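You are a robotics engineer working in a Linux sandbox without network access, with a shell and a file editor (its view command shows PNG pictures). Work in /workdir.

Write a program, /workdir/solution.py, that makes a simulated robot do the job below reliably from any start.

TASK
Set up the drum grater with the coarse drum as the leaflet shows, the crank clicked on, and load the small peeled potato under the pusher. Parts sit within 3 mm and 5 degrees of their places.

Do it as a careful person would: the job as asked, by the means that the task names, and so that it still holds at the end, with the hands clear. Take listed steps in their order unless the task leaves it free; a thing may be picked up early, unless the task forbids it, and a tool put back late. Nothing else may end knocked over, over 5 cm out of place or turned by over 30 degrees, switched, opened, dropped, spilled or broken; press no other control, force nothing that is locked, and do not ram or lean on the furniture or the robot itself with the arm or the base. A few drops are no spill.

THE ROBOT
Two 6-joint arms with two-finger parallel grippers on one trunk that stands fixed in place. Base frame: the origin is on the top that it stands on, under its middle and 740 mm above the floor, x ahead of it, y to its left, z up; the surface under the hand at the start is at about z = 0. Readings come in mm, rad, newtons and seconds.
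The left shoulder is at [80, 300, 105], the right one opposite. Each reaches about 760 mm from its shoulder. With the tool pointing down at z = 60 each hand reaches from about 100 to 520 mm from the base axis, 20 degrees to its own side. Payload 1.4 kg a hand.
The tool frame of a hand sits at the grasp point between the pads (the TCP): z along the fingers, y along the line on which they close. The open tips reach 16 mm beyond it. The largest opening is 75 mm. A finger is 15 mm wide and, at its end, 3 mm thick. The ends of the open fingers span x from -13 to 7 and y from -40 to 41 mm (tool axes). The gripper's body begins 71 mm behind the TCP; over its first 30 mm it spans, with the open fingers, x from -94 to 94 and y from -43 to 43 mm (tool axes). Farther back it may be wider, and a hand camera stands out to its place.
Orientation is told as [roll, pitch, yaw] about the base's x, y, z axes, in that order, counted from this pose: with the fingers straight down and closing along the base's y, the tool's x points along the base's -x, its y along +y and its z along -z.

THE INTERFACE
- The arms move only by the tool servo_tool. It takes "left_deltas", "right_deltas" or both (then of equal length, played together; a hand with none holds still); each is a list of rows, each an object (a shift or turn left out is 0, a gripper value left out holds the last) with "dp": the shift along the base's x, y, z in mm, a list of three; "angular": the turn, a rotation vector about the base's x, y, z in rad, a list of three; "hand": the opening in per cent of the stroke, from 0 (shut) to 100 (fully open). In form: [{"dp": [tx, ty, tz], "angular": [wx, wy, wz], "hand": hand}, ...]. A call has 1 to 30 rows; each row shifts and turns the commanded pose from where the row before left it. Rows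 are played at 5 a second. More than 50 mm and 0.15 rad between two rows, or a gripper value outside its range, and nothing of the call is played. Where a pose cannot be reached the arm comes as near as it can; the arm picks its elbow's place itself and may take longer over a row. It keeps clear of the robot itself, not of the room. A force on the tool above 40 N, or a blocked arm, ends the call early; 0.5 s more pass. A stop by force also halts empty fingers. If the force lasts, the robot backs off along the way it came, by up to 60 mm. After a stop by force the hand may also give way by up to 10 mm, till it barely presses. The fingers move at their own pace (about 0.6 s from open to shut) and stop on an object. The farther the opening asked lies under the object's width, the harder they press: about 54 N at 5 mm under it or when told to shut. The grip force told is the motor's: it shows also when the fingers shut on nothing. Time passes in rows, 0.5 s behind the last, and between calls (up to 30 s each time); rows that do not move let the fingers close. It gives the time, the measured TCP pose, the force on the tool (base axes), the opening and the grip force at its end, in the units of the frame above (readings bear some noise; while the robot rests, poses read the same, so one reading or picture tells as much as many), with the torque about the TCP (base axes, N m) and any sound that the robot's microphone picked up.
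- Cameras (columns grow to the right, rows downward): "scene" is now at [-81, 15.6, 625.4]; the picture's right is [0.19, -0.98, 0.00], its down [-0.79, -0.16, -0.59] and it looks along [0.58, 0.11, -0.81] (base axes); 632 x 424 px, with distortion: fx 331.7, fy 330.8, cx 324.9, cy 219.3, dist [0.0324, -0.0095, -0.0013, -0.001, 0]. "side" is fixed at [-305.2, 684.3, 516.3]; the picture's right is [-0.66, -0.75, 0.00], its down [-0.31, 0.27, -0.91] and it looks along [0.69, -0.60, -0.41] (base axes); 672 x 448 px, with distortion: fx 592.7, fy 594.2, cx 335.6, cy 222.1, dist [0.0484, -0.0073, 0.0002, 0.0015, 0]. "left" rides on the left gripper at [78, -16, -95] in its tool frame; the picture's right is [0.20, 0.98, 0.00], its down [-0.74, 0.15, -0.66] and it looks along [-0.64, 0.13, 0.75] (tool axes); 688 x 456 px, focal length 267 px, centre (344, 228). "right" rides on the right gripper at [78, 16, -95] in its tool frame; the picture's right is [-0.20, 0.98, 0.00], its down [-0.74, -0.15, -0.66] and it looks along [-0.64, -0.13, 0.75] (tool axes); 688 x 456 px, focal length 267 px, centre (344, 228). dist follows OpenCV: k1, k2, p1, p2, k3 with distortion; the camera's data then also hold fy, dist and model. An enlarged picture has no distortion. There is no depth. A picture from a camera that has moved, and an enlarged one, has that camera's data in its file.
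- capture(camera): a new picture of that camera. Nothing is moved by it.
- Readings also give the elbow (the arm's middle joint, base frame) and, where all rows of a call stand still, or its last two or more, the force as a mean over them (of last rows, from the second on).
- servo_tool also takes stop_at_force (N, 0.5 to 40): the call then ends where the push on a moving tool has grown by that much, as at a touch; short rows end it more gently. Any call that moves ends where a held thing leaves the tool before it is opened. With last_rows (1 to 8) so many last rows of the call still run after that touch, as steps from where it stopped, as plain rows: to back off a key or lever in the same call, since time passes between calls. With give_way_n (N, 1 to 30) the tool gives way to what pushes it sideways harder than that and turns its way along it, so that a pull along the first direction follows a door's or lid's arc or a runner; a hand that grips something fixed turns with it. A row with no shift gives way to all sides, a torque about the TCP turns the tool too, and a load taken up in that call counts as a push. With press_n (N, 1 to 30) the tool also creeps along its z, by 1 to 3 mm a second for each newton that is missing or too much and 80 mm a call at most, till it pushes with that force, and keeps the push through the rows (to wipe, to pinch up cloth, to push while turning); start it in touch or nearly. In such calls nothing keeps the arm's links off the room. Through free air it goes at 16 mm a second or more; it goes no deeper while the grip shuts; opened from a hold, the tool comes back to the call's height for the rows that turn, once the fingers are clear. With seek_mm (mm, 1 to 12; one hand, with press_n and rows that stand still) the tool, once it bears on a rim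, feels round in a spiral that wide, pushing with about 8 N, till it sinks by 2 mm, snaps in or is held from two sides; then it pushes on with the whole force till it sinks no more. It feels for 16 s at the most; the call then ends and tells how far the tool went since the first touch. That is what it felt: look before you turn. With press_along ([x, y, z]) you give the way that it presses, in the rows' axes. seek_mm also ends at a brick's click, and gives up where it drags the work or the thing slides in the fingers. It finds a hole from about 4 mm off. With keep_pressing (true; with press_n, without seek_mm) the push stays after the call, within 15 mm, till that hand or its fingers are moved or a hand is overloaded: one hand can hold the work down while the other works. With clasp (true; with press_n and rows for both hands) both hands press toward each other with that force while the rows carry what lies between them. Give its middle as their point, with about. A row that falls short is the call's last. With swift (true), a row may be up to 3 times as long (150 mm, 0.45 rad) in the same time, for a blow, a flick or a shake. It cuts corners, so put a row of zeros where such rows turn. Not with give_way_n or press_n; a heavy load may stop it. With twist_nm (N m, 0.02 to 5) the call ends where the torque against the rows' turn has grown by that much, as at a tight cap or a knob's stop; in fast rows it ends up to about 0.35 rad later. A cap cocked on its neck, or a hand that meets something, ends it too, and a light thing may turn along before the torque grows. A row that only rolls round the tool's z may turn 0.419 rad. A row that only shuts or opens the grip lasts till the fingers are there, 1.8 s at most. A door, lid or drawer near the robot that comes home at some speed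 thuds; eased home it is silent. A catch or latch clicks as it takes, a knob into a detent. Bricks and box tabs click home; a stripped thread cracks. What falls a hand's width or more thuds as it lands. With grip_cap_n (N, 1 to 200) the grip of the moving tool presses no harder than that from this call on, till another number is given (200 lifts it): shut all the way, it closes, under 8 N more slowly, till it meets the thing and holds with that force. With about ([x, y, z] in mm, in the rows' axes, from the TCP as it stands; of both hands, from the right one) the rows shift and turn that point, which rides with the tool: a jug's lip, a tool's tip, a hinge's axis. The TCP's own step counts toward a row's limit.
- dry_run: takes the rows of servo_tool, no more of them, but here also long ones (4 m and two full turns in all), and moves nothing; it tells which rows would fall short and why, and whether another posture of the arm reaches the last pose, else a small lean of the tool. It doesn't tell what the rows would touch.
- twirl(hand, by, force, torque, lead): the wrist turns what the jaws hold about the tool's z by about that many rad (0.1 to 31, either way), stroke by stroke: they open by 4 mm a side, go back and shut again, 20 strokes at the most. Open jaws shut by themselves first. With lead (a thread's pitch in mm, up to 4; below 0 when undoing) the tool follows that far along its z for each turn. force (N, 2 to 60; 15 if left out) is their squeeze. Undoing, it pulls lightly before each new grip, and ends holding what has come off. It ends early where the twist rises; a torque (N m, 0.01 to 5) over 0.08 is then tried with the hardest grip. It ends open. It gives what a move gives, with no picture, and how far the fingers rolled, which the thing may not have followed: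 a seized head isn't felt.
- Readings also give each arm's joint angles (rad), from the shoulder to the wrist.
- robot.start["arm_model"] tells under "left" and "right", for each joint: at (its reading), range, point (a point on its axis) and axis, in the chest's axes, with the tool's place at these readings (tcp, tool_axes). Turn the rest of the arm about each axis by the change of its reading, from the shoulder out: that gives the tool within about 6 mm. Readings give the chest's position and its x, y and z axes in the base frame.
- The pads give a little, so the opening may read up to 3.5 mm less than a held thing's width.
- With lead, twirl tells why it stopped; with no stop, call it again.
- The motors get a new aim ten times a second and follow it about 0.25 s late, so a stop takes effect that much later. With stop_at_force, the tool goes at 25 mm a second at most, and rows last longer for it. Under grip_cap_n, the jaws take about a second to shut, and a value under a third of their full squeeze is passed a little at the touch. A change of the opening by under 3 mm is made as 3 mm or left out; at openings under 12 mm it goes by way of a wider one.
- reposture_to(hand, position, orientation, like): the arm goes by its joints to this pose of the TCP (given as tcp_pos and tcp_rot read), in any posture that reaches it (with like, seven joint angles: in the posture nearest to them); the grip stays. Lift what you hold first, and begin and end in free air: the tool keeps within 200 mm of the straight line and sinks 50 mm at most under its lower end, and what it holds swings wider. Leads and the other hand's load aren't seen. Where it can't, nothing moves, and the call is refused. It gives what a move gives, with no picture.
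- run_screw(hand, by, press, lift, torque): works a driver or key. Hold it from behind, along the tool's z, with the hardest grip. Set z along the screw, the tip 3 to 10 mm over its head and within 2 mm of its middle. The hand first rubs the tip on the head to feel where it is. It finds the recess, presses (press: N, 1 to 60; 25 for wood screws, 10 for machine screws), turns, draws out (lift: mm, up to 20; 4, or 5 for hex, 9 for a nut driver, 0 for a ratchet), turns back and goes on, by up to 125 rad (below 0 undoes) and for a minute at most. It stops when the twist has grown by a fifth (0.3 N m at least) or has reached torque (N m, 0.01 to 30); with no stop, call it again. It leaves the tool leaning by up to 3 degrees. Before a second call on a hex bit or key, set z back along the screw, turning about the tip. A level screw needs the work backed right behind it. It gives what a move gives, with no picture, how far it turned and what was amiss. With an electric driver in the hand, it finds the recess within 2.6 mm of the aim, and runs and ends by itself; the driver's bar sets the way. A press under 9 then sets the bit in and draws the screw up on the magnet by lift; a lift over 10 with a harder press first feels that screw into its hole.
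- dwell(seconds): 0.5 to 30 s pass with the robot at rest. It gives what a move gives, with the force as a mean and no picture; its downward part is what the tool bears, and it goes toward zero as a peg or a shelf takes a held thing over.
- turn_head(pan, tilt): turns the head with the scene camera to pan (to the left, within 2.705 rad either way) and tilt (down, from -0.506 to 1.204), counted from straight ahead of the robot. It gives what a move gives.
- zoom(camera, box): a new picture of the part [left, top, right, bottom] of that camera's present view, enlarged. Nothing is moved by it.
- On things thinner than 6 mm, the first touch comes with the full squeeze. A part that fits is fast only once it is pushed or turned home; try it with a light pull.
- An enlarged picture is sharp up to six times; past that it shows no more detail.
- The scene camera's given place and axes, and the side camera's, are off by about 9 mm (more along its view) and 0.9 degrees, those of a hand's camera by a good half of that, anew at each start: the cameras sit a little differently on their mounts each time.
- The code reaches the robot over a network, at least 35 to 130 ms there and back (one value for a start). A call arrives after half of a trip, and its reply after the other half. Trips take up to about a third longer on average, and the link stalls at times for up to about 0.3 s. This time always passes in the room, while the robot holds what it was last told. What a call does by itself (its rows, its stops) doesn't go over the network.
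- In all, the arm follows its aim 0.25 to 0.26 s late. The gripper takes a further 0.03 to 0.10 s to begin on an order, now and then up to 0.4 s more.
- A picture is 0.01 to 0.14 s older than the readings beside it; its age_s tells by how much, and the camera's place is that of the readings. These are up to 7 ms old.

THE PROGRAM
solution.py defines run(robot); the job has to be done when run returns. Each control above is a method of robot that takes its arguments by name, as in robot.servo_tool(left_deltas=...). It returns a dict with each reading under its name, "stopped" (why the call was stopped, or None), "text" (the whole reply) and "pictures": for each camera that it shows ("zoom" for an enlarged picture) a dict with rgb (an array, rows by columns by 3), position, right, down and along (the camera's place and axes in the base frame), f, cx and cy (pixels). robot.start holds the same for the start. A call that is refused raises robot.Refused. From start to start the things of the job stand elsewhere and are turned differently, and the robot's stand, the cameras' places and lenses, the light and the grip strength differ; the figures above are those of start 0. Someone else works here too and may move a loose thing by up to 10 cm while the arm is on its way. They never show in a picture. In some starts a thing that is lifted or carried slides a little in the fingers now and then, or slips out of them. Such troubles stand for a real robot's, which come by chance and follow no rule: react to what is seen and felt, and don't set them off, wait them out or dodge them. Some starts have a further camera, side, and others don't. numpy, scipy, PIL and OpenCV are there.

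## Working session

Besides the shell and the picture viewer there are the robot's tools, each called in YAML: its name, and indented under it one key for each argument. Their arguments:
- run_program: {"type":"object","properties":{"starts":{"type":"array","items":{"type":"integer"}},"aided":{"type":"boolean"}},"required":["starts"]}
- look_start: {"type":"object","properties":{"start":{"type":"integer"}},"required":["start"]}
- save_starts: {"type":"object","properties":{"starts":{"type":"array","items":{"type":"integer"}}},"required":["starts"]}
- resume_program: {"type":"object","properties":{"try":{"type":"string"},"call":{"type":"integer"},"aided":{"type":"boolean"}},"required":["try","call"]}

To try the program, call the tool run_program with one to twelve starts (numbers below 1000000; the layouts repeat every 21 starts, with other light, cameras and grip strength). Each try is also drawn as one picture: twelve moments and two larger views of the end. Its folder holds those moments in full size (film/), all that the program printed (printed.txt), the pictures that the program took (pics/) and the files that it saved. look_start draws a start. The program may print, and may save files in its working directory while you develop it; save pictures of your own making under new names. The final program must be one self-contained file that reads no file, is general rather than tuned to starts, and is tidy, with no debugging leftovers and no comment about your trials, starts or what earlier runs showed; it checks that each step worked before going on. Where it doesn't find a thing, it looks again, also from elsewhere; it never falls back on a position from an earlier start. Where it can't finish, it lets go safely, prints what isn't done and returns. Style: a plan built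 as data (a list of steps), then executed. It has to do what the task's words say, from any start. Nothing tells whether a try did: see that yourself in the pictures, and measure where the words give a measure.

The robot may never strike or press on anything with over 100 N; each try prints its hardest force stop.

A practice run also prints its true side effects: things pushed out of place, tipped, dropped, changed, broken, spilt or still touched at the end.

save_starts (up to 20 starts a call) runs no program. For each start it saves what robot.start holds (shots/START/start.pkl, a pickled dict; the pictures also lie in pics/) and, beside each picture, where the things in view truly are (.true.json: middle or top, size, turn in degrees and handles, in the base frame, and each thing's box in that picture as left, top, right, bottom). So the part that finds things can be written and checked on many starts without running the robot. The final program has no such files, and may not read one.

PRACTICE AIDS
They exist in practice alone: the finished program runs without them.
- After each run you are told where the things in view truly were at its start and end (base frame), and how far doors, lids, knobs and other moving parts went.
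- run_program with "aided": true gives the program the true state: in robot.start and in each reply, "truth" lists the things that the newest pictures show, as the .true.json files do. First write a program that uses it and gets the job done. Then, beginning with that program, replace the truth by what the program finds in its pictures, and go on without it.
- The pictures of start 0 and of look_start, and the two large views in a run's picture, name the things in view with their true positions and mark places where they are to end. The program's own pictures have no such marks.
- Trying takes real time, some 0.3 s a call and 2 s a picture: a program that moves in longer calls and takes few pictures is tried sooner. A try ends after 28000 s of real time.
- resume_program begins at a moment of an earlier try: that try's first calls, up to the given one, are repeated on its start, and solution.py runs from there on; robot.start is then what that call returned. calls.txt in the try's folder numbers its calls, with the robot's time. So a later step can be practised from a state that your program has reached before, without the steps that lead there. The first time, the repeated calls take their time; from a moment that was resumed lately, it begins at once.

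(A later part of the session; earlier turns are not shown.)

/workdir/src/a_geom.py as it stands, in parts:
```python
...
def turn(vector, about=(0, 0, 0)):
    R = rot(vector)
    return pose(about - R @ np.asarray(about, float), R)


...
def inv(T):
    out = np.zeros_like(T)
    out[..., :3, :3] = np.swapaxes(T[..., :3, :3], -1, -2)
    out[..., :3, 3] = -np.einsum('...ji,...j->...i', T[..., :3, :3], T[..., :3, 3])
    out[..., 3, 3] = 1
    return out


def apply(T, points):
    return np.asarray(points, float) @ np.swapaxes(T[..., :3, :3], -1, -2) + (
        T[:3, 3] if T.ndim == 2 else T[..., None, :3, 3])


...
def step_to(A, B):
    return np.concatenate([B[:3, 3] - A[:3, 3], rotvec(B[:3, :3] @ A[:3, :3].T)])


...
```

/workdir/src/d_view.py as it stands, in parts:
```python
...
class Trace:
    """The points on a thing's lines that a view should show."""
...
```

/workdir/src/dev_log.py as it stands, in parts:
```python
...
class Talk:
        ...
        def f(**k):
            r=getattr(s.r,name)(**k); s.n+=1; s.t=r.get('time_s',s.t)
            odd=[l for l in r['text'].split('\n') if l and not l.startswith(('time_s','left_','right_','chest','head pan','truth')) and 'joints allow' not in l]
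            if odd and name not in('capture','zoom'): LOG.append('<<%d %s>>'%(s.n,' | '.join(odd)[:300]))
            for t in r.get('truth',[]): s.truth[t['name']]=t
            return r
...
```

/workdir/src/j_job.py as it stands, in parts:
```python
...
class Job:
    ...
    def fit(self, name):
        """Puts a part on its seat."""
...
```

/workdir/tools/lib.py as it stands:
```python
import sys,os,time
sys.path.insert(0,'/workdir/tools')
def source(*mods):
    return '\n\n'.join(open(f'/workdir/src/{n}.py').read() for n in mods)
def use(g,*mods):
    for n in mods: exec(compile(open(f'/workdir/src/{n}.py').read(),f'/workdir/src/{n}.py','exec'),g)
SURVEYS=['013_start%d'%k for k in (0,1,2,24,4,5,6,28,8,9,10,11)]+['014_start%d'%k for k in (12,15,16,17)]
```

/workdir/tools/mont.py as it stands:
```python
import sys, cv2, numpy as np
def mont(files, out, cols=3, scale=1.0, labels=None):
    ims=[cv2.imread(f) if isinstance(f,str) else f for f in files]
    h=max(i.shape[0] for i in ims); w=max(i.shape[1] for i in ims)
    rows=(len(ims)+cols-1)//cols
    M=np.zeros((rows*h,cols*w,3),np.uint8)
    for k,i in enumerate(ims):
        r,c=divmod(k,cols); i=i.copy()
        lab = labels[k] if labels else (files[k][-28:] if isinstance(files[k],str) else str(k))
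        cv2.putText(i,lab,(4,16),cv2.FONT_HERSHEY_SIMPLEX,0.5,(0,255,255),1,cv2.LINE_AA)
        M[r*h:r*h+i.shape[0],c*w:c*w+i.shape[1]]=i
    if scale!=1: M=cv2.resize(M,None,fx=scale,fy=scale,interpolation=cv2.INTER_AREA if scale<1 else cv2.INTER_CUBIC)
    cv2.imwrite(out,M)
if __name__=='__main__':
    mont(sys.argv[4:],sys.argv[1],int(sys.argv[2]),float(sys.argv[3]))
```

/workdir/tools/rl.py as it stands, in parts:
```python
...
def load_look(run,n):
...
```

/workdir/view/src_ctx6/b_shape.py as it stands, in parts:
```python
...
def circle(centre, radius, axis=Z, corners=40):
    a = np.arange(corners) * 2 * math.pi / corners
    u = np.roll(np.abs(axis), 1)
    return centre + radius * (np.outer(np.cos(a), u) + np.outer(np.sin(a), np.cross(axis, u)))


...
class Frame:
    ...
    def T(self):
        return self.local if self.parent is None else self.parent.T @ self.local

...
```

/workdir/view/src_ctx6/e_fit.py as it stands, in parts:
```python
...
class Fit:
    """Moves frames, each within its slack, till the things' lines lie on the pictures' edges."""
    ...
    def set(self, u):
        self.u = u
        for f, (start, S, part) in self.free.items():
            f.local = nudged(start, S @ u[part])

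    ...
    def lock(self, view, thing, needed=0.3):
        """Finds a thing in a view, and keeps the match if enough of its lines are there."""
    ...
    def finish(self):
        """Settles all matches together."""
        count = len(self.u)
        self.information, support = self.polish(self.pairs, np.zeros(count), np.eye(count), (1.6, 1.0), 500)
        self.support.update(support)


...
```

```bash
cd /workdir; cat tools/l.sh; grep -n "slide_on_crank" runs/026_start1/log.txt runs/026_start8/log.txt runs/026_start2/log.txt runs/023_start0/log.txt; awk '/slide_on_crank/{c++} c==1' runs/026_start1/log.txt | cut -c1-420 | head -48
```

```text
#!/bin/sh
# l.sh run start [from] [width] [to] : short log without looks
sed -n "/${3:-take_stock}/,/${5:-NEVER}/p" /workdir/runs/$1_start$2/log.txt | grep -v '^ *[~^]*$\|take_stock$\|^  \. boa\|^ *\. (\|\] look' | sed 's/missing \[\] //; s/ fin\[[^]]*\]//; s/ [0-9]*r\]/]/' | cut -c1-${4:-200}
runs/026_start1/log.txt:160:[569 726s 888r] slide_on_crank crank
runs/026_start1/log.txt:170:[593 751s 922r] slide_on_crank crank
runs/026_start1/log.txt:203:[694 866s 1074r] slide_on_crank crank
runs/026_start1/log.txt:209:[704 866s 1159r] slide_on_crank crank
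runs/026_start1/log.txt:215:[714 866s 1259r] slide_on_crank crank
runs/026_start1/log.txt:221:[724 866s 1340r] slide_on_crank crank
runs/026_start8/log.txt:189:[709 917s 1140r] slide_on_crank crank
runs/026_start8/log.txt:222:[830 1062s 1367r] slide_on_crank crank
runs/026_start8/log.txt:228:[840 1062s 1456r] slide_on_crank crank
runs/026_start8/log.txt:234:[850 1062s 1542r] slide_on_crank crank
runs/026_start8/log.txt:240:[860 1062s 1636r] slide_on_crank crank
runs/026_start8/log.txt:246:[870 1062s 1723r] slide_on_crank crank
runs/026_start2/log.txt:172:[647 856s 1063r] slide_on_crank crank
runs/026_start2/log.txt:187:[699 914s 1129r] slide_on_crank crank
runs/026_start2/log.txt:193:[709 914s 1226r] slide_on_crank crank
runs/023_start0/log.txt:213:[762 905s 907r] slide_on_crank crank
[569 726s 888r] slide_on_crank crank
  . [3.5 3.6 5.1 5.1]
  [569 726s 892r] pick right crank grip([ 44.   0. -52.] w21 back48)
    [574 738s 902r] look 66 s:boa82,cra69 r:cra57 | cra 7.5/1.6
    . (1.0) (0.5)
    [578 742s 906r] look 67 s:boa83,cra0 r:cra0 | cra 0.0/0.0
    [578 742s 906r] TROUBLE the crank is not where it was
[578 742s 906r] take_stock
  . boa81 boa75 bas68 fin59 pus64 pot73 cra0 hou77 bow65 dru56 pin76
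  [593 751s 922r] survey 68 missing [] bas[247,-126,52] fin[359,67,38] hou<0.1 0.3> bow<0.0 1.4> dru<0.1 1.7> pus[353,-474,47] pot[173,69,22] pin<0.9 2.7> cra[250,-358,21]
```

```bash
cd /workdir; awk '/slide_on_crank/{c++} c==1' runs/023_start0/log.txt | cut -c1-520 | grep -n -A8 "insert" | tail -12;  awk '/slide_on_crank/{c++} c>=1' runs/023_start0/log.txt | grep -E "snap" | cut -c1-900;  awk '/slide_on_crank/{c++} c>=1' runs/026_start2/log.txt | grep -E "snap" | cut -c1-900; awk '/slide_on_crank/{c++} c>=1' runs/026_start8/log.txt | grep -E "left -?[0-9]" | cut -c1-900
```

```text
80-  [1020 1221s 1275r] let_go left housing
81-[1023 1226s 1280r] take_stock
--
94:  [1058 1271s 1320r] insert right
95-    [1062 1278s 1327r] look 124 s:boa46,boa62,hou87,dru84,bow81,pus72,cra53,pin81 r:pus53 | pus 0.8/1.0 hou 6.6/0.4
96-    . (0.7) (1.3) (1.0) (2.0 F1) (1.3) (0.5)
97-    [1070 1284s 1334r] look 125 s:boa44,boa63,hou87,bow81,pus68,cra54,pin80 r:pus53 | pus 0.1/0.1 hou 1.6/0.5
98-    . off 1.3 0.2 (0.6) (0.7) (0.8) (0.8) (0.6) (0.6)
99-    [1078 1290s 1341r] look 126 s:boa44,boa63,hou88,bow84,pus66,cra55,pin80 r:hou66,pus53 | pus 0.4/0.4 hou 0.8/0.3
100-    . off 0.5 0.4 26.8/0/1 23.9/0/1 21.5/0/1 19.9/0/0 17.3/0/1 11.5/0/1 6.0/0/2 3.1/0/1 left 0.0
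101-  [1086 1300s 1349r] let_go right housing
102-  [1091 1305s 1355r] look 127 s:boa44,boa59,hou85,bow79,pus60,cra50,pin81 r:hou78,pus52 | pus 4.0/3.2 hou 3.2/0.4
    . off 0.4 0.4 25.3/0/1/5 22.2/0/1/5 19.7/0/0/4 17.4/0/0/5 13.2/0/1/5 6.7/0/3/5 6.0/1/5/6 5.7/2/4/6 5.1/3/6/7 4.7/4/6/7 4.5/5/8/9 4.1/7/10/10 <<851 heard: snap>> 3.2/9/13/12 left -2.8
    . off 0.2 0.9 26.0/0/-0/4 22.0/0/1/4 20.1/0/1/3 16.6/0/1/2 10.3/0/4/3 5.9/0/5/3 5.8/1/5/5 4.5/1/6/6 4.5/2/6/7 4.2/3/8/6 4.1/4/7/7 3.7/5/9/9 3.0/7/10/10 <<813 heard: snap>> 2.3/9/12/9 left -4.6
    . off 0.3 0.1 26.1/0/0/3 21.6/0/0/4 19.5/0/2/3 15.8/0/2/4 11.7/0/1/4 7.6/0/2/4 5.0/0/3/4 4.7/1/5/4 3.5/2/6/5 2.9/3/8/7 1.8/4/7/7 1.6/5/9/9 1.3/7/10/10 0.9/9/11/11 0.8/11/12/12 left -5.3
```

```bash
cd /workdir; grep -c "left the tool" runs/02[0-6]*/log.txt; grep -h "left the tool" runs/02[0-6]*/log.txt | cut -c1-220; grep -h TROUBLE runs/02[3-6]*/log.txt | sed 's/.*TROUBLE//' | cut -c1-90 | sort | uniq -c | sort -rn; cat tools/rl.py tools/rl2.py
```

```text
runs/020_start0/log.txt:0
runs/020_start1/log.txt:0
runs/021_start0/log.txt:0
runs/022_start0/log.txt:0
runs/023_start0/log.txt:0
runs/023_start1/log.txt:0
runs/023_start2/log.txt:0
runs/023_start6/log.txt:3
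runs/024_start1/log.txt:0
runs/024_start2/log.txt:0
runs/024_start6/log.txt:0
runs/024_start8/log.txt:0
runs/025_start1/log.txt:0
runs/026_start1/log.txt:0
runs/026_start2/log.txt:0
runs/026_start6/log.txt:2
runs/026_start8/log.txt:0
    . <<377 stopped in row 3 (left hand): the held thing left the tool; the commanded pose is now the measured one>>
    [377 443s 516r] TROUBLE a move ended early: stopped in row 3 (left hand): the held thing left the tool; the commanded pose is now the measured one
  [377 443s 516r] TROUBLE a move ended early: stopped in row 3 (left hand): the held thing left the tool; the commanded pose is now the measured one
    . <<1478 heard: thud, thud | stopped in row 10 (right hand): the held thing left the tool; the commanded pose is now the measured one>>
    [1478 1565s 2219r] TROUBLE a move ended early: stopped in row 10 (right hand): the held thing left the tool; the commanded pose is now the measured one
     20  no hand can bring the crank to its place
     13  no hand can bring the pin to its place
      6  no hand can bring the housing to its place
      5  the potato is not to be seen
      4  the bowl is not where it was
      4  a move ended early: left hand out of reach, approached as far as the arm can: row 7 (row 
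      3  the bowl does not go in
      2  the potato lies otherwise than it seemed
      2  a move ended early: stopped in row 3 (left hand): the held thing left the tool; the comma
      2  a move ended early: right hand out of reach, approached as far as the arm can: row 1 (row
      2  a move ended early: left hand out of reach, approached as far as the arm can: row 9 (row 
      2  a move ended early: left hand out of reach, approached as far as the arm can: row 6 (row 
      1  the right hand cannot reach there
      1  the pin is not where it was
      1  the fingers did not close on the crank
      1  the crank is not where it was
      1  the base is not where it was
      1  a move ended early: stopped in row 14 (right hand): the arm was blocked; the commanded po
      1  a move ended early: stopped in row 10 (right hand): the held thing left the tool; the com
      1  a move ended early: right hand out of reach, approached as far as the arm can: row 6 (row
      1  a move ended early: right hand out of reach, approached as far as the arm can: row 4 (row
      1  a move ended early: left hand out of reach, approached as far as the arm can: row 21 (row
# replay looks: python tools/rl.py RUN_startN n1,n2 | all   (V=1 draws view/a.png)
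from lib import *
import pickle,glob
use(globals(),'a_geom','b_shape','c_parts','d_view','e_fit')
from mont import mont
def load_look(run,n):
    D=pickle.load(open('/workdir/runs/%s/look%03d.pkl'%(run,n),'rb')); F=[]
    for name,local,sl,par,sh in D['frames']:
        shape=None if sh is None else Balls(*sh[1:]) if sh[0]=='balls' else hand_shape(*sh[1:]) if sh[0]=='hand' else SHAPES[sh[1]]
        f=Frame(name,local,shape); f.slack=sl; F.append(f)
    for f,d in zip(F,D['frames']): f.parent=None if d[3] is None else F[d[3]]
    views=[View(F[c],dict(rgb=cv2.imdecode(j,1),f=f,cx=m[0],cy=m[1]),w) for c,f,m,w,j in D['views']]
    g=lambda k:[F[i] for i in D[k]]
    free=[{F[i]:S for i,S in c.items()} for c in D['free']] if isinstance(D['free'][0],dict) else [{f:f.slack for f in g('free')}]
    return free,g('scenery'),views,g('things'),g('around')
def overlay(view,things,scenery,fit):
    im=view.rgb[...,::-1].copy()
    for t in things:
        for p in Trace(view,t,scenery,400).pixels: cv2.circle(im,tuple(np.rint(p*16).astype(int).tolist()),12,(255,0,255) if fit is None or (view,t) in fit.pairs else (0,255,255),-1,cv2.LINE_AA,4)
    return im
if __name__=='__main__':
    run=sys.argv[1]; ims=[]; lab=[]
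    ns=[int(f[-7:-4]) for f in sorted(glob.glob('/workdir/runs/%s/look*.pkl'%run))] if sys.argv[2]=='all' else map(int,sys.argv[2].split(','))
    for n in ns:
        a=free,scenery,views,things,around=load_look(run,n); t0=time.time(); before=[inv(views[-1].camera.T)@t.T for t in things]
        fit=match(*a)[0]
        print(n,*[v.camera.name[0]+':'+','.join('%s%d'%(t.name[:3],100*s) for (w,t),s in fit.support.items() if w is v) for v in views],'| u2 %.0f'%(fit.u@fit.u),
          *['%s %.1f/%.1f'%(t.name[:3],np.linalg.norm(apply(B,t.shape.centre)-apply(inv(views[-1].camera.T)@t.T,t.shape.centre)),gap(B,inv(views[-1].camera.T)@t.T)[1]/DEG) for t,B in zip(things,before)],'%.1fs'%(time.time()-t0))
        if os.environ.get('V'):
            for v in views: ims.append(overlay(v,things+around,scenery,fit)); lab.append('%d %s'%(n,v.camera.name))
    if ims: mont(ims,'/workdir/view/a.png',2 if len(ims)<5 else 3,1 if len(ims)<5 else 0.75,lab)
from rl import *
run=sys.argv[1]
for n in map(int,sys.argv[2].split(',')):
    a=free,scenery,views,things,around=load_look(run,n)
    F=list(free[0]); before={f:f.T for f in F}
    print(n,'prior',*['%s %s'%(f.name,np.round(np.linalg.svd(free[0][f][:3])[1],1)) for f in F if f in things or 'hand' in f.name or f.name=='scene'])
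    for level in (0,1):
      for first in views:
        order=sorted(views,key=lambda v:v is not first); fit=Fit(free[level],scenery)
        for pair in itertools.product(order,sorted([*things,*around],key=lambda t:-t.shape.radius)):
            tr=Trace(*pair,scenery,110)
            if len(tr)>=14 and (len(tr)>0.3*tr.unhidden or tr.share>0.2): fit.lock(*pair,0.33)
        fit.finish()
        print(' ',level,first.camera.name[0],*[v.camera.name[0]+':'+','.join('%s%d'%(t.name[:3],100*s) for (w,t),s in fit.support.items() if w is v) for v in views],'u2 %.0f'%(fit.u@fit.u),
          *['%s %s'%(f.name[:7],np.round(f.T[:3,3]-before[f][:3,3]).astype(int)) for f in F if f in things or 'hand' in f.name or f.name=='scene'])
        fit.set(0*fit.u)
```

```bash
cd /workdir/tools; export OMP_NUM_THREADS=1; python rl2.py 026_start2 108,109; awk '/fit pusher/{c++} c==1' ../runs/026_start2/log.txt | cut -c1-260 | head -30; python mont.py ../view/a.png 3 0.8 ../runs/026_start2/v108_*.jpg ../runs/026_start2/v109_*.jpg
```

```text
108 prior pusher [6.9 3.3 3. ] right hand [2.4 1.7 0.9] scene [0.1 0.1 0.1]
  0 s s:pus82 r:pus71 u2 14 pusher [-4 -7  1] right h [-3 -5  1] scene [0 0 0]
  0 r s:pus83 r:pus69 u2 15 pusher [-4 -7  1] right h [-3 -6  1] scene [0 0 0]
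  1 s s:pus83 r:pus70 u2 14 pusher [-4 -7  1] right h [-3 -6  1] scene [0 0 0]
  1 r s:pus83 r:pus70 u2 14 pusher [-4 -7  1] right h [-3 -6  1] scene [0 0 0]
109 prior pusher [6.9 3.3 3. ] right hand [3.3 2.4 1.6] housing [0.7 0.7 0.6] scene [0.1 0.1 0.1] left hand [2.9 2.4 1.6]
  0 s s:boa34,boa76,hou91,bow84,pus65,cra67,pin78 l:boa65,hou25,dru13,pus44 r:pus57 u2 89 pusher [-2  5  1] right h [-3  5  1] housing [0 0 0] scene [0 0 0] left ha [ 0 -8  3]
  0 l s:boa74,boa76,hou81,bow84,pus4,cra68,pin78 l:boa86,hou73,dru70,pus63 r:pus47 u2 197 pusher [-3 -2  2] right h [-3 -1  2] housing [ 1  0 -1] scene [0 0 0] left ha [ 0 -1  1]
  0 r s:boa33,boa76,hou90,bow84,pus63,cra67,pin78 l:boa65,hou25,dru17,pus20 r:pus58 u2 62 pusher [ 1  5 -3] right h [ 1  5 -3] housing [0 0 0] scene [0 0 0] left ha [-1 -7  4]
  1 s s:boa33,boa76,hou87,bow86,pus65,cra66,pin76 l:boa65,hou73,dru70,pus12 r:pus58 u2 64 pusher [ 1  5 -3] right h [ 1  5 -3] housing [-4  0  7] scene [0 0 0] left ha [-4 -2  6]
  1 l s:boa74,boa76,hou81,bow84,pus6,cra67,pin78 l:boa86,hou73,dru70,pus63 r:pus50 u2 193 pusher [-3 -3  1] right h [-3 -1  1] housing [ 1  0 -1] scene [0 0 0] left ha [ 0 -1  0]
  1 r s:boa33,boa76,hou87,bow86,pus63,cra66,pin76 l:boa65,hou73,dru69,pus9 r:pus58 u2 64 pusher [ 1  5 -3] right h [ 1  5 -3] housing [-4  0  7] scene [0 0 0] left ha [-4 -2  6]
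[959 1234s 1587r] fit pusher
  . [1.7 2.3 4.7 4.7]
  [959 1234s 1591r] pick right pusher grip([ 0.  0. 69.] w29 back48)
    [965 1250s 1603r] look 104 s: r:pus68 | pus 6.0/2.1
    . (1.6) (2.4 F1) (1.6) (0.5)
    [971 1254s 1607r] look 105 s: r:pus70 | pus 2.2/1.2
    . (1.9) (1.0) (0.6) (0.7) (0.9) (1.9) (1.2)
    [979 1262s 1614r] look 106 r:pus64 | pus 3.2/0.3
    . (3.3 F1) (1.3) (0.6) (0.7) (0.5)
    [984 1266s 1617r] look 107 r:pus62 | pus 0.3/0.1
    . opening 28.9
    [988 1270s 1624r] look 108 s:pus83 r:pus69 | pus 1.1/0.5
  . seat 4.7
  [988 1270s 1624r] insert right
    . watch 0.76 of 141
    [995 1290s 1651r] look 109 s:boa33,boa77,hou87,bow86,pus63,cra66,pin77 l:boa67,hou74,dru68,pus11 r:pus59 | pus 0.3/1.6 hou 11.0/0.8
    . (2.6 F2) (1.0) (0.4)
    [1001 1296s 1663r] look 110 s:boa35,boa76,hou85,bow85,pus65,cra64,pin77 l:boa62,hou75,dru66,pus14 r:pus59 | pus 0.2/0.1 hou 0.4/0.2
    . off 0.3 0.6 (2.4 F1) (2.8 F2) (1.7) (1.2) (1.1) (0.6)
    [1010 1304s 1677r] look 111 s:boa34,boa76,hou86,bow83,pus65,cra64,pin78 l:boa64,hou75,dru67,pus12 r:pus59 | pus 0.0/0.1 hou 0.7/0.2
    . off 0.6 0.6 26.7/0/0 23.8/0/1 20.6/0/0 17.2/0/2 12.7/0/2 13.2/1/1 13.1/2/3 13.0/3/6 12.0/3/3 12.5/3/5 left 12.0
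    [1025 1321s 1706r] look 112 s:boa33,boa76,hou83,bow84,pus64,cra65,pin76 l:boa63,hou75,dru66,pus15 r:pus58 | pus 0.3/0.5 hou 1.2/0.2
    . (3.4 F2) (2.2 F1) (1.1) (0.8) (0.7) (0.8) (1.1)
    [1034 1330s 1720r] look 113 s:boa35,boa76,hou82,bow83,pus64,cra62,pin78 l:boa65,hou76,dru66,pus12 r:pus59 | pus 0.1/0.5 hou 1.2/0.4
    . off 1.4 0.5 (1.1) (0.9) (0.6)
    [1040 1336s 1732r] look 114 s:boa35,boa76,hou86,bow85,pus61,cra64,pin79 l:boa64,hou75,dru66,pus11 r:pus58 | pus 0.0/0.0 hou 0.9/0.2
    . off 0.7 0.6 28.3/0/1 25.8/0/0 21.7/0/1 18.2/0/1 15.8/0/1 12.6/0/2 12.9/1/2 13.0/2/5 12.3/2/3 12.3/3/5 12.0/3/5 left 11.9
    [1056 1352s 1758r] look 115 s:boa34,boa76,hou86,bow84,pus64,cra61,pin77 l:boa65,hou74,dru64,pus12 r:pus57 | pus 0.4/0.6 hou 1.7/0.2
    . (4.3 F2) (2.2 F0) (0.9) (0.9) (0.8) (1.2) (0.9)
    [1065 1361s 1769r] look 116 s:boa34,boa76,hou86,bow82,pus64,cra62,pin79 l:boa66,hou74,dru64,pus5 r:pus57 | pus 0.1/0.1 hou 1.5/0.4
```

View /workdir/view/a.png

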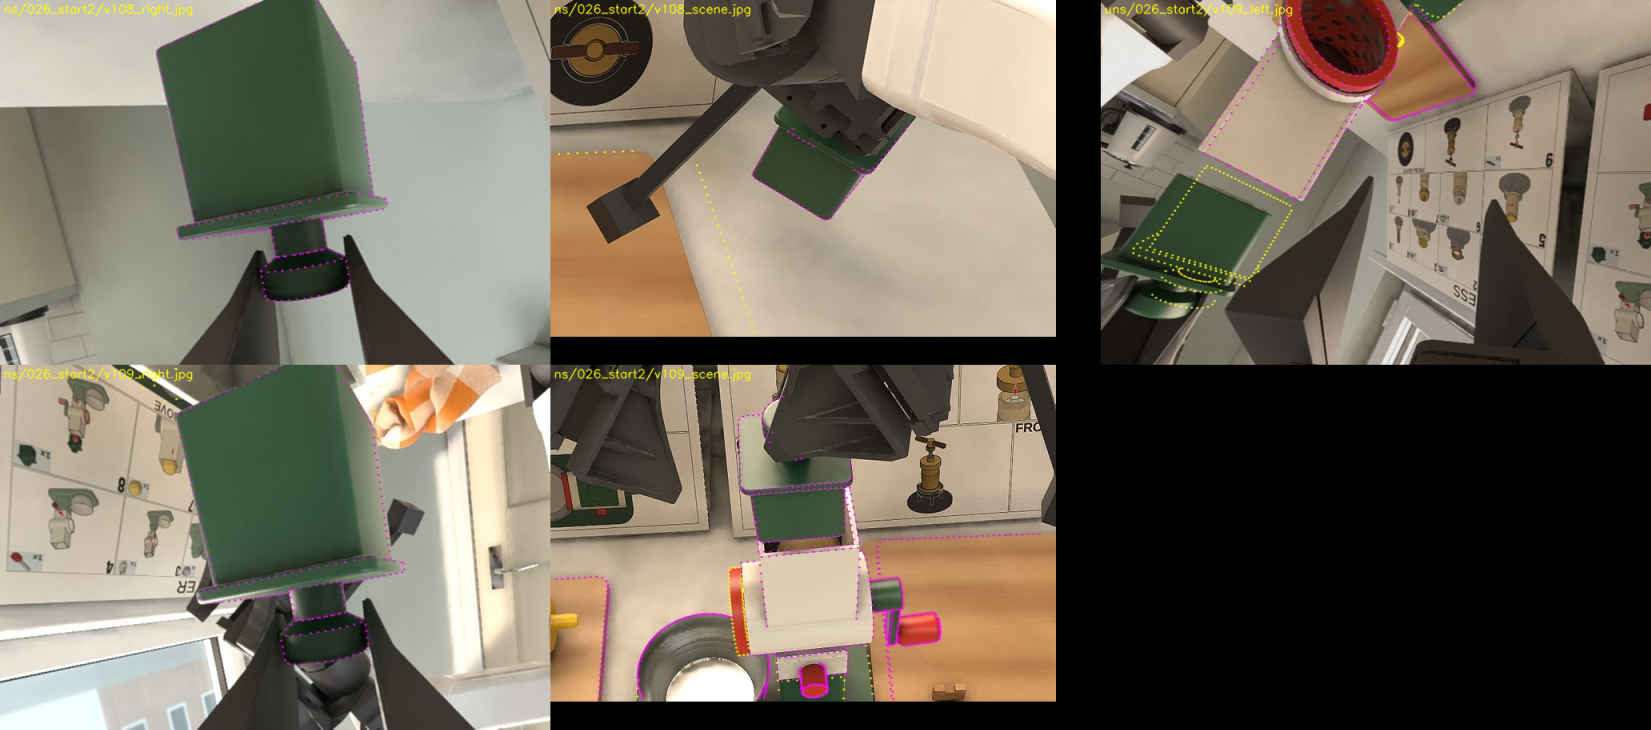

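```bash
cd /workdir/tools; export OMP_NUM_THREADS=1; cat > t17.py <<'E'
from rl import *
for flip in (0,1):
    a=free,scenery,views,things,around=load_look('026_start2',109)
    F=list(free[0]); pus=things[0]
    if flip: pus.local=pus.local@turn(math.pi/2*Z)
    before={f:f.T for f in F}
    around=[t for t in around if t.name!='board']
    for level in (0,1):
      for first in views:
        order=sorted(views,key=lambda v:v is not first); fit=Fit(free[level],scenery)
        for pair in itertools.product(order,sorted([*things,*around],key=lambda t:-t.shape.radius)):
            tr=Trace(*pair,scenery,110)
            if len(tr)>=14 and (len(tr)>0.3*tr.unhidden or tr.share>0.2): fit.lock(*pair,0.33)
        fit.finish()
        print(flip,level,first.camera.name[0],*[v.camera.name[0]+':'+','.join('%s%d'%(t.name[:3],100*s) for (w,t),s in fit.support.items() if w is v) for v in views],'u2 %.0f'%(fit.u@fit.u),
          *['%s %s'%(f.name[:7],np.round(f.T[:3,3]-before[f][:3,3]).astype(int)) for f in F if f in things or 'hand' in f.name], np.round(step_to(things[1].T,pus.T)*[1,1,1,57,57,57]))
        fit.set(0*fit.u)
E
python t17.py; grep -n "survey" ../runs/026_start2/log.txt | cut -c1-200 | head -20; grep -B1 "survey" ../runs/026_start2/log.txt | grep "boa" | cut -c1-100 | head -20; ls ../runs/026_start2 | grep -v "^v\|^look\|^state"
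```

```text
0 0 s s:hou89,bow84,pus63,cra68,pin77 l:hou71,dru72,pus48 r:pus56 u2 43 pusher [-1  5  0] right h [-2  5  0] housing [ 1  0 -1] left ha [1 1 0] [ -6.   4. 172.  -2.  -0.  -2.]
0 0 l s:hou81,dru84,bow84,pus2,cra70,pin78 l:hou74,dru71,pus63 r:pus47 u2 26 pusher [-3 -2  2] right h [-3 -1  2] housing [0 0 0] left ha [ 0 -1  0] [ -7.  -3. 173.  -3.   0.   0.]
0 0 r s:hou90,bow84,pus63,cra67,pin78 l:hou76,dru71,pus27 r:pus58 u2 31 pusher [ 1  5 -3] right h [ 1  5 -3] housing [0 0 0] left ha [ 0 -1  0] [ -3.   4. 168.  -2.  -0.  -2.]
0 1 s s:hou88,bow85,pus64,cra69,pin78 l:hou68,dru72,pus49 r:pus57 u2 38 pusher [ 0  5 -2] right h [-1  5 -2] housing [ 2  0 -2] left ha [ 2  1 -1] [ -6.   4. 172.  -2.  -0.  -2.]
0 1 l s:hou81,dru84,bow84,pus-7,cra70,pin78 l:hou74,dru71,pus62 r:pus50 u2 23 pusher [-2 -2  1] right h [-2 -1  1] housing [ 1  0 -2] left ha [ 1 -1 -1] [ -7.  -3. 173.  -3.   0.  -0.]
0 1 r s:hou89,bow84,pus63,cra68,pin78 l:hou77,dru71,pus29 r:pus58 u2 30 pusher [ 1  5 -3] right h [ 1  5 -3] housing [ 1  0 -1] left ha [ 1 -1  0] [ -3.   4. 169.  -2.  -0.  -2.]
1 0 s s:hou90,bow85,pus49,cra69,pin78 l:hou77,dru71,pus17 r:pus51 u2 31 pusher [-3  7  4] right h [-4  5  4] housing [0 0 0] left ha [ 0 -1  0] [ -7.   6. 176.  -1.  -1.  88.]
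1 0 l s:hou81,dru84,bow84,pus30,cra69,pin77 l:hou73,dru72,pus47 r:pus48 u2 27 pusher [-2 -3  2] right h [-2 -1  3] housing [0 0 0] left ha [ 0 -1  0] [ -6.  -4. 174.  -1.   1.  88.]
1 0 r s:hou82,bow84,pus21,cra67,pin78 l:hou76,dru70,pus30 r:pus51 u2 20 pusher [ 0 -1  0] right h [0 0 0] housing [0 0 0] left ha [ 0 -1  0] [ -5.  -2. 171.   0.  -0.  84.]
1 1 s s:hou88,bow84,pus51,cra68,pin78 l:hou76,dru71,pus5 r:pus16 u2 49 pusher [-13   5  20] right h [-8  2  4] housing [ 1  0 -1] left ha [ 1 -1  0] [-18.   4. 192.  -4.  -1.  87.]
1 1 l s:hou81,dru84,bow84,pus12,cra69,pin78 l:hou75,dru72,pus55 r:pus32 u2 17 pusher [-3 -8  5] right h [-2  1  1] housing [0 0 0] left ha [ 0 -1  1] [ -7. -10. 176.  -8.   7.  87.]
1 1 r s:hou82,bow84,pus21,cra67,pin78 l:hou73,dru70,pus53 r:pus50 u2 30 pusher [ 0 -3 -1] right h [-1 -1 -1] housing [ 2  0 -3] left ha [ 2 -2 -2] [ -6.  -4. 174.  -2.   1.  85.]
2:  [24 14s 64r] survey 1 missing [] bas[215,25,52] fin[309,218,39] hou[342,-181,88] bow[306,346,34] dru[203,217,39] pus[340,-385,42] pot[196,346,32] cra[204,-288,21] pin[188,-166,28]
15:  [85 114s 162r] survey 7 missing [] bas[243,23,52] fin[309,218,39] hou[342,-181,88] bow[306,346,34] dru[203,217,39] pus[340,-385,42] pot[196,346,32] cra[204,-288,21] pin[188,-166,28]
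41:  [154 184s 232r] survey 18 missing [] bas[243,23,52] fin[309,218,39] hou[342,-181,88] bow<0.0 0.0> dru[203,217,39] pus[340,-385,42] pot[196,346,32] cra[204,-288,21] pin[188,-166,28]
71:  [272 323s 380r] survey 30 missing [] bas[243,23,52] fin[309,218,39] hou<-0.4 0.5> bow<0.0 0.1> dru[203,217,39] pus[340,-385,42] pot[196,346,32] cra[204,-288,21] pin[188,-166,28]
82:  [306 379s 428r] survey 33 missing [] bas[243,23,52] fin[309,218,39] hou<-0.5 0.5> bow<0.0 0.1> dru[203,217,39] pus[340,-385,42] pot[196,346,32] cra[204,-288,21] pin[190,-167,25]
117:  [430 589s 748r] survey 47 missing [] bas[243,24,52] fin[309,218,39] hou<-0.3 0.7> bow<0.0 0.2> dru[203,217,39] pus[340,-385,42] pot[196,346,32] cra[204,-288,21] pin<20.1 0.7>
132:  [489 660s 824r] survey 53 missing [] bas[243,24,52] fin[309,218,39] hou<-2.5 2.1> bow<0.0 0.2> dru[203,217,39] pus[340,-385,42] pot[196,346,32] cra[204,-288,21] pin<1.0 2.5>
158:  [596 795s 1006r] survey 63 missing [] bas[243,24,52] fin[309,218,39] hou<-0.2 0.4> bow<0.0 0.4> dru<10.3 0.7> pus[340,-385,42] pot[196,346,32] cra[204,-288,21] pin<0.5 2.7>
171:  [647 856s 1063r] survey 68 missing [] bas[243,23,52] fin[309,218,39] hou<-0.6 0.4> bow<0.0 0.2> dru<0.4 0.4> pus[340,-385,42] pot[196,346,32] cra[204,-288,21] pin<0.7 2.4>
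186:  [699 914s 1129r] survey 73 missing [] bas[242,24,52] fin[309,218,39] hou<-0.7 0.7> bow<0.0 0.5> dru<0.3 0.4> pus[339,-390,38] pot[196,346,32] cra[219,-258,15] pin<0.9 2.1>
192:  [709 914s 1226r] survey 74 missing [] bas[242,24,52] fin[309,218,39] hou<-0.7 0.7> bow<0.0 0.5> dru<0.4 0.4> pus[340,-390,38] pot[196,346,32] cra[216,-256,20] pin<0.9 2.3>
226:  [837 1093s 1443r] survey 87 missing [] bas[242,24,52] fin[309,218,39] hou<0.4 0.3> bow<0.0 0.6> dru<-0.0 0.8> pus[340,-390,38] pot[196,346,32] pin<0.8 2.6> cra<-1.0 5.5>
244:  [893 1156s 1510r] survey 95 missing [] bas[242,24,52] fin[309,218,39] hou<-0.3 0.4> bow<0.0 0.5> pus[340,-390,38] pot[196,346,32] pin<0.9 2.5> cra<-1.0 0.5> dru<0.2 0.8>
266:  [959 1234s 1587r] survey 103 missing [] bas[242,24,52] fin[309,218,39] hou<-0.2 0.4> bow<0.0 0.4> pus[340,-390,38] pot<0.0 0.7> pin<1.0 2.5> cra<-1.0 0.8> dru<0.2 0.8>
302:  [1093 1400s 1818r] survey 118 missing ['pusher', 'potato'] bas[242,24,52] fin[309,218,39] hou<2.0 1.0> bow<0.0 0.6> pin<0.7 2.5> cra<-1.2 1.4> dru<0.1 0.9>
304:  [1107 1414s 1836r] survey 119 missing ['pusher', 'potato'] bas[242,24,52] fin[309,218,39] hou<1.5 0.9> bow<0.0 0.5> pin<0.8 2.5> cra<-1.2 1.3> dru<0.1 0.9>
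309:  [1121 1427s 1852r] survey 120 missing ['pusher', 'potato'] bas[242,24,52] fin[309,218,39] hou<1.1 0.7> bow<0.0 0.6> pin<0.9 2.5> cra<-1.1 1.3> dru<0.1 1.0>
311:  [1135 1440s 1867r] survey 121 missing ['pusher', 'potato'] bas[242,24,52] fin[309,218,39] hou<0.9 0.5> bow<0.0 0.5> pin<0.9 2.5> cra<-1.1 1.2> dru<0.2 0.9>
316:  [1149 1454s 1883r] survey 122 missing ['pusher', 'potato'] bas[242,24,52] fin[309,218,39] hou<0.9 0.5> bow<0.0 0.6> pin<0.9 2.6> cra<-1.1 1.2> dru<0.2 0.9>
318:  [1163 1468s 1899r] survey 123 missing ['pusher', 'potato'] bas[242,24,52] fin[309,218,39] hou<0.8 0.5> bow<0.0 0.4> pin<0.9 2.4> cra<-1.1 1.2> dru<0.2 0.9>
  . boa89 boa78 bas66 fin72 hou67 bow80 dru66 pus78 pot68 cra57 pin53
  . boa87 boa79 bas62 fin73 hou67 dru66 pus79 pot63 cra57 pin52 bow77
  . boa87 boa79 bas61 fin72 dru65 pus78 pot62 cra58 pin54 hou88 bow76
  . boa87 boa79 bas60 fin72 dru65 pus78 pot61 cra57 pin56 hou88 bow76
  . boa88 boa79 bas61 fin73 dru66 pus77 pot69 cra58 hou88 bow76 pin78
  . boa88 boa79 bas59 fin73 dru65 pus77 pot69 cra58 hou83 bow76 pin73
  . boa88 boa75 bas60 fin72 pus78 pot63 cra58 hou87 bow74 dru80 pin72
  . boa89 boa79 bas61 fin71 pus77 pot63 cra58 hou90 bow76 dru76 pin72
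  . boa30 boa79 bas61 fin71 pus40 pot62 cra75 hou93 bow76 dru74 pin72
  . boa43 boa79 bas59 fin71 pus81 pot63 cra70 hou93 bow76 dru72 pin74
  . boa42 boa80 bas59 fin72 pus81 pot62 hou92 bow74 dru70 pin71 seated crank 0.64
  . boa46 boa72 bas63 fin71 pus81 pot63 hou92 bow74 dru0 pin72 cra61 seated drum 0.83
  . boa47 boa80 bas60 fin72 pus80 hou92 bow74 hopper 0.20 pin72 cra61 dru81
  . boa70 boa80 bas59 fin72 hou88 bow71 pus26 hopper 0.00 pin71 cra62 dru0 seated drum 0.86 hopper 0
  . boa87 boa81 bas61 fin72 hou69 bow74 pin72 cra62 dru85 hopper 0.00
  . boa86 boa80 bas59 fin72 hou70 bow73 pin72 cra62 dru84 hopper 0.00
  . boa87 boa81 bas60 fin72 hou68 bow74 pin72 cra62 dru83 hopper 0.00
  . boa86 boa80 bas61 fin72 hou70 bow74 pin72 cra63 dru84 hopper 0.00
  . boa87 boa81 bas61 fin72 hou69 bow74 pin72 cra62 dru84 hopper 0.00
  . boa86 boa80 bas61 fin72 hou70 bow73 pin73 cra63 dru84 hopper 0.00
calls.txt
film
film.png
log.txt
pics
printed.txt
solution.py
```

```bash
cd /workdir/tools; export OMP_NUM_THREADS=1; cat > t17.py <<'E'
from rl import *
a=free,scenery,views,things,around=load_look('026_start2',109)
around=[t for t in around if t.name!='board']; ims=[]
for first in views[:2]:
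    order=sorted(views,key=lambda v:v is not first); fit=Fit(free[0],scenery)
    for pair in itertools.product(order,sorted([*things,*around],key=lambda t:-t.shape.radius)):
        tr=Trace(*pair,scenery,110)
        if len(tr)>=14 and (len(tr)>0.3*tr.unhidden or tr.share>0.2): fit.lock(*pair,0.33)
    fit.finish()
    v=views[1]; im=cv2.resize(v.rgb[100:400,:300,::-1],None,fx=2.6,fy=2.6,interpolation=cv2.INTER_CUBIC)
    for t in things:
        for p in Trace(v,t,scenery,300).pixels: cv2.circle(im,tuple(np.rint(((p-(0,100)+0.5)*2.6-0.5)*16).astype(int).tolist()),20,(255,0,255),-1,cv2.LINE_AA,4)
    ims.append(im); print(v.f, v.middle, np.round(apply(inv(v.camera.T),things[0].centre)))
    fit.set(0*fit.u)
cv2.imwrite('../view/a.png',np.hstack(ims))
E
python t17.py
```

```text
325.1 [417.6 276.6] [-142.   16.  154.]
325.1 [417.6 276.6] [-146.   17.  158.]
```

View /workdir/view/a.png

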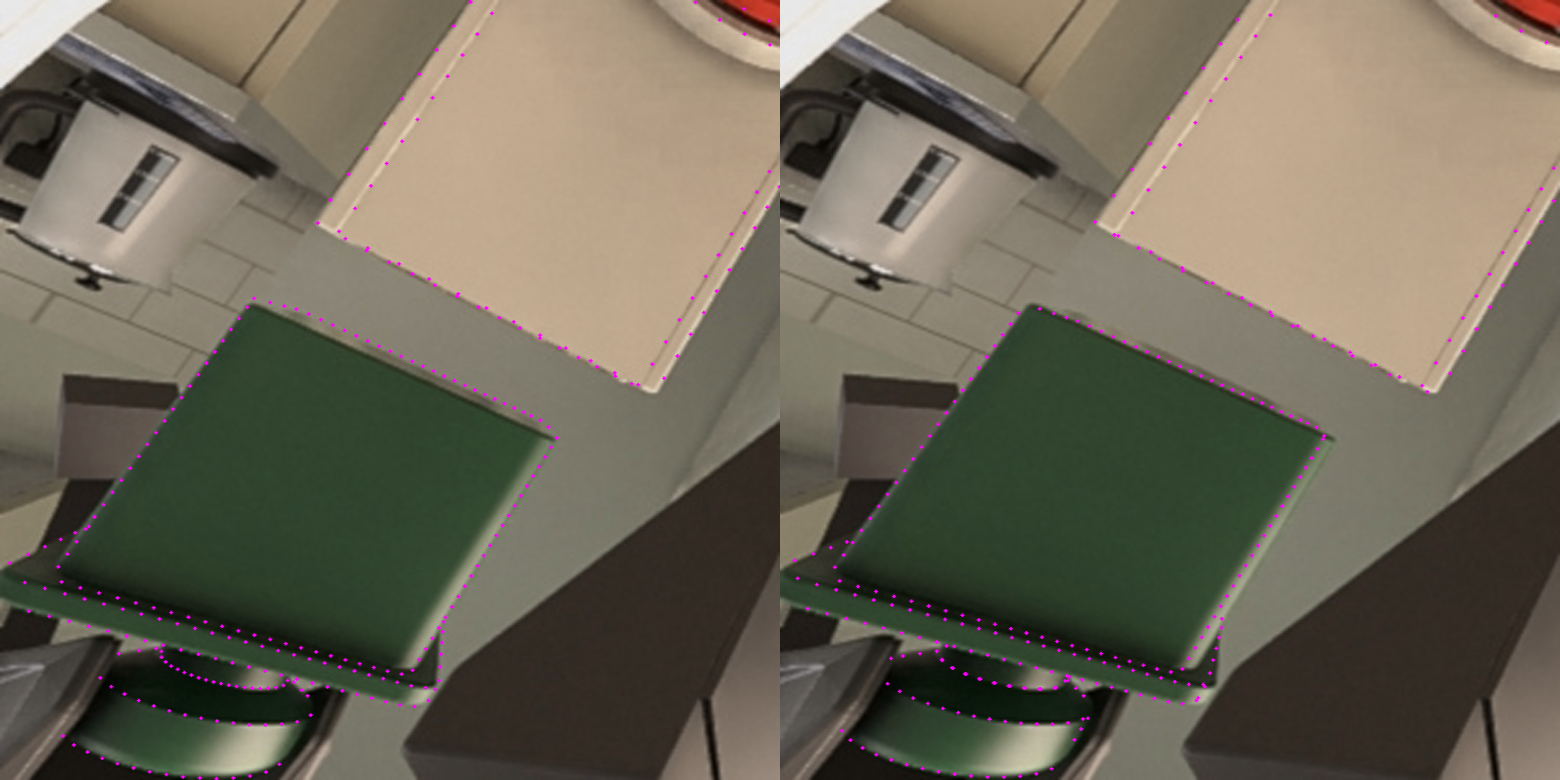

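```bash
cd /workdir/tools; export OMP_NUM_THREADS=1; sed -n 171,186p ../runs/026_start2/log.txt | cut -c1-230; python rl2.py 026_start2 69; python - <<'E'
import cv2,numpy as np
ims=[cv2.resize(cv2.imread('../runs/026_start2/v0%s.jpg'%n)[330:1000,1000:1896],None,fx=.72,fy=.72) for n in ('68_survey','73_survey')]
b=[cv2.resize(cv2.imread('../runs/026_start2/v069_%s.jpg'%n),(ims[0].shape[1],430)) for n in ('scene','right')]
cv2.imwrite('../view/a.png',np.vstack([np.hstack(ims),np.hstack(b)]))
E
```

```text
  [647 856s 1063r] survey 68 missing [] bas[243,23,52] fin[309,218,39] hou<-0.6 0.4> bow<0.0 0.2> dru<0.4 0.4> pus[340,-385,42] pot[196,346,32] cra[204,-288,21] pin<0.7 2.4>
[647 856s 1063r] slide_on_crank crank
  . [3.4 3.8 4.6 4.6]
  [647 856s 1069r] pick right crank grip([ 44.   0. -52.] w21 back48)
    [652 872s 1079r] look 69 s:boa89,cra72 r:cra3 | cra 11.8/1.6
    . (1.3) (1.3) (1.1) (1.2) (0.6) (0.4)
    [660 879s 1085r] look 70 s:boa87,cra75 r:cra3 | cra 1.1/0.1
    . (8.2 F7) (7.8 F11) (7.3 F12) (7.0 F13) (8.2 F9) (7.3 F11) (7.3 F10) (7.2 F10)
    [671 889s 1096r] look 71 s:boa72,cra73 r:cra11 | cra 12.3/1.9
    . (5.7 F13) (7.4 F12) (7.4 F13) (7.0 F12) (6.4 F13) (6.2 F15) (6.1 F15)
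    [681 898s 1107r] look 72 s:boa26,cra72 r:cra12 | cra 17.6/2.0
    . opening 0.0
    [682 900s 1110r] TROUBLE the fingers did not close on the crank
[682 900s 1110r] take_stock
  . boa30 boa79 bas61 fin71 pus40 pot62 cra75 hou93 bow76 dru74 pin72
  [699 914s 1129r] survey 73 missing [] bas[242,24,52] fin[309,218,39] hou<-0.7 0.7> bow<0.0 0.5> dru<0.3 0.4> pus[339,-390,38] pot[196,346,32] cra[219,-258,15] pin<0.9 2.1>
69 prior crank [4. 4. 4.] scene [0.2 0.1 0.1] right hand [2.5 1.5 1.1]
  0 s s:boa88,cra65 r:cra6 u2 5 crank [ 4 -4 -7] scene [0 0 0] right h [0 0 0]
  0 r s:boa88,cra7 r:cra42 u2 12 crank [ 2 10 -3] scene [0 0 0] right h [ 1 -2  1]
  1 s s:boa88,cra73 r:cra3 u2 2 crank [  4  -5 -10] scene [0 0 0] right h [0 0 0]
  1 r s:boa88,cra5 r:cra41 u2 4 crank [ -3  14 -11] scene [0 0 0] right h [0 0 0]
```

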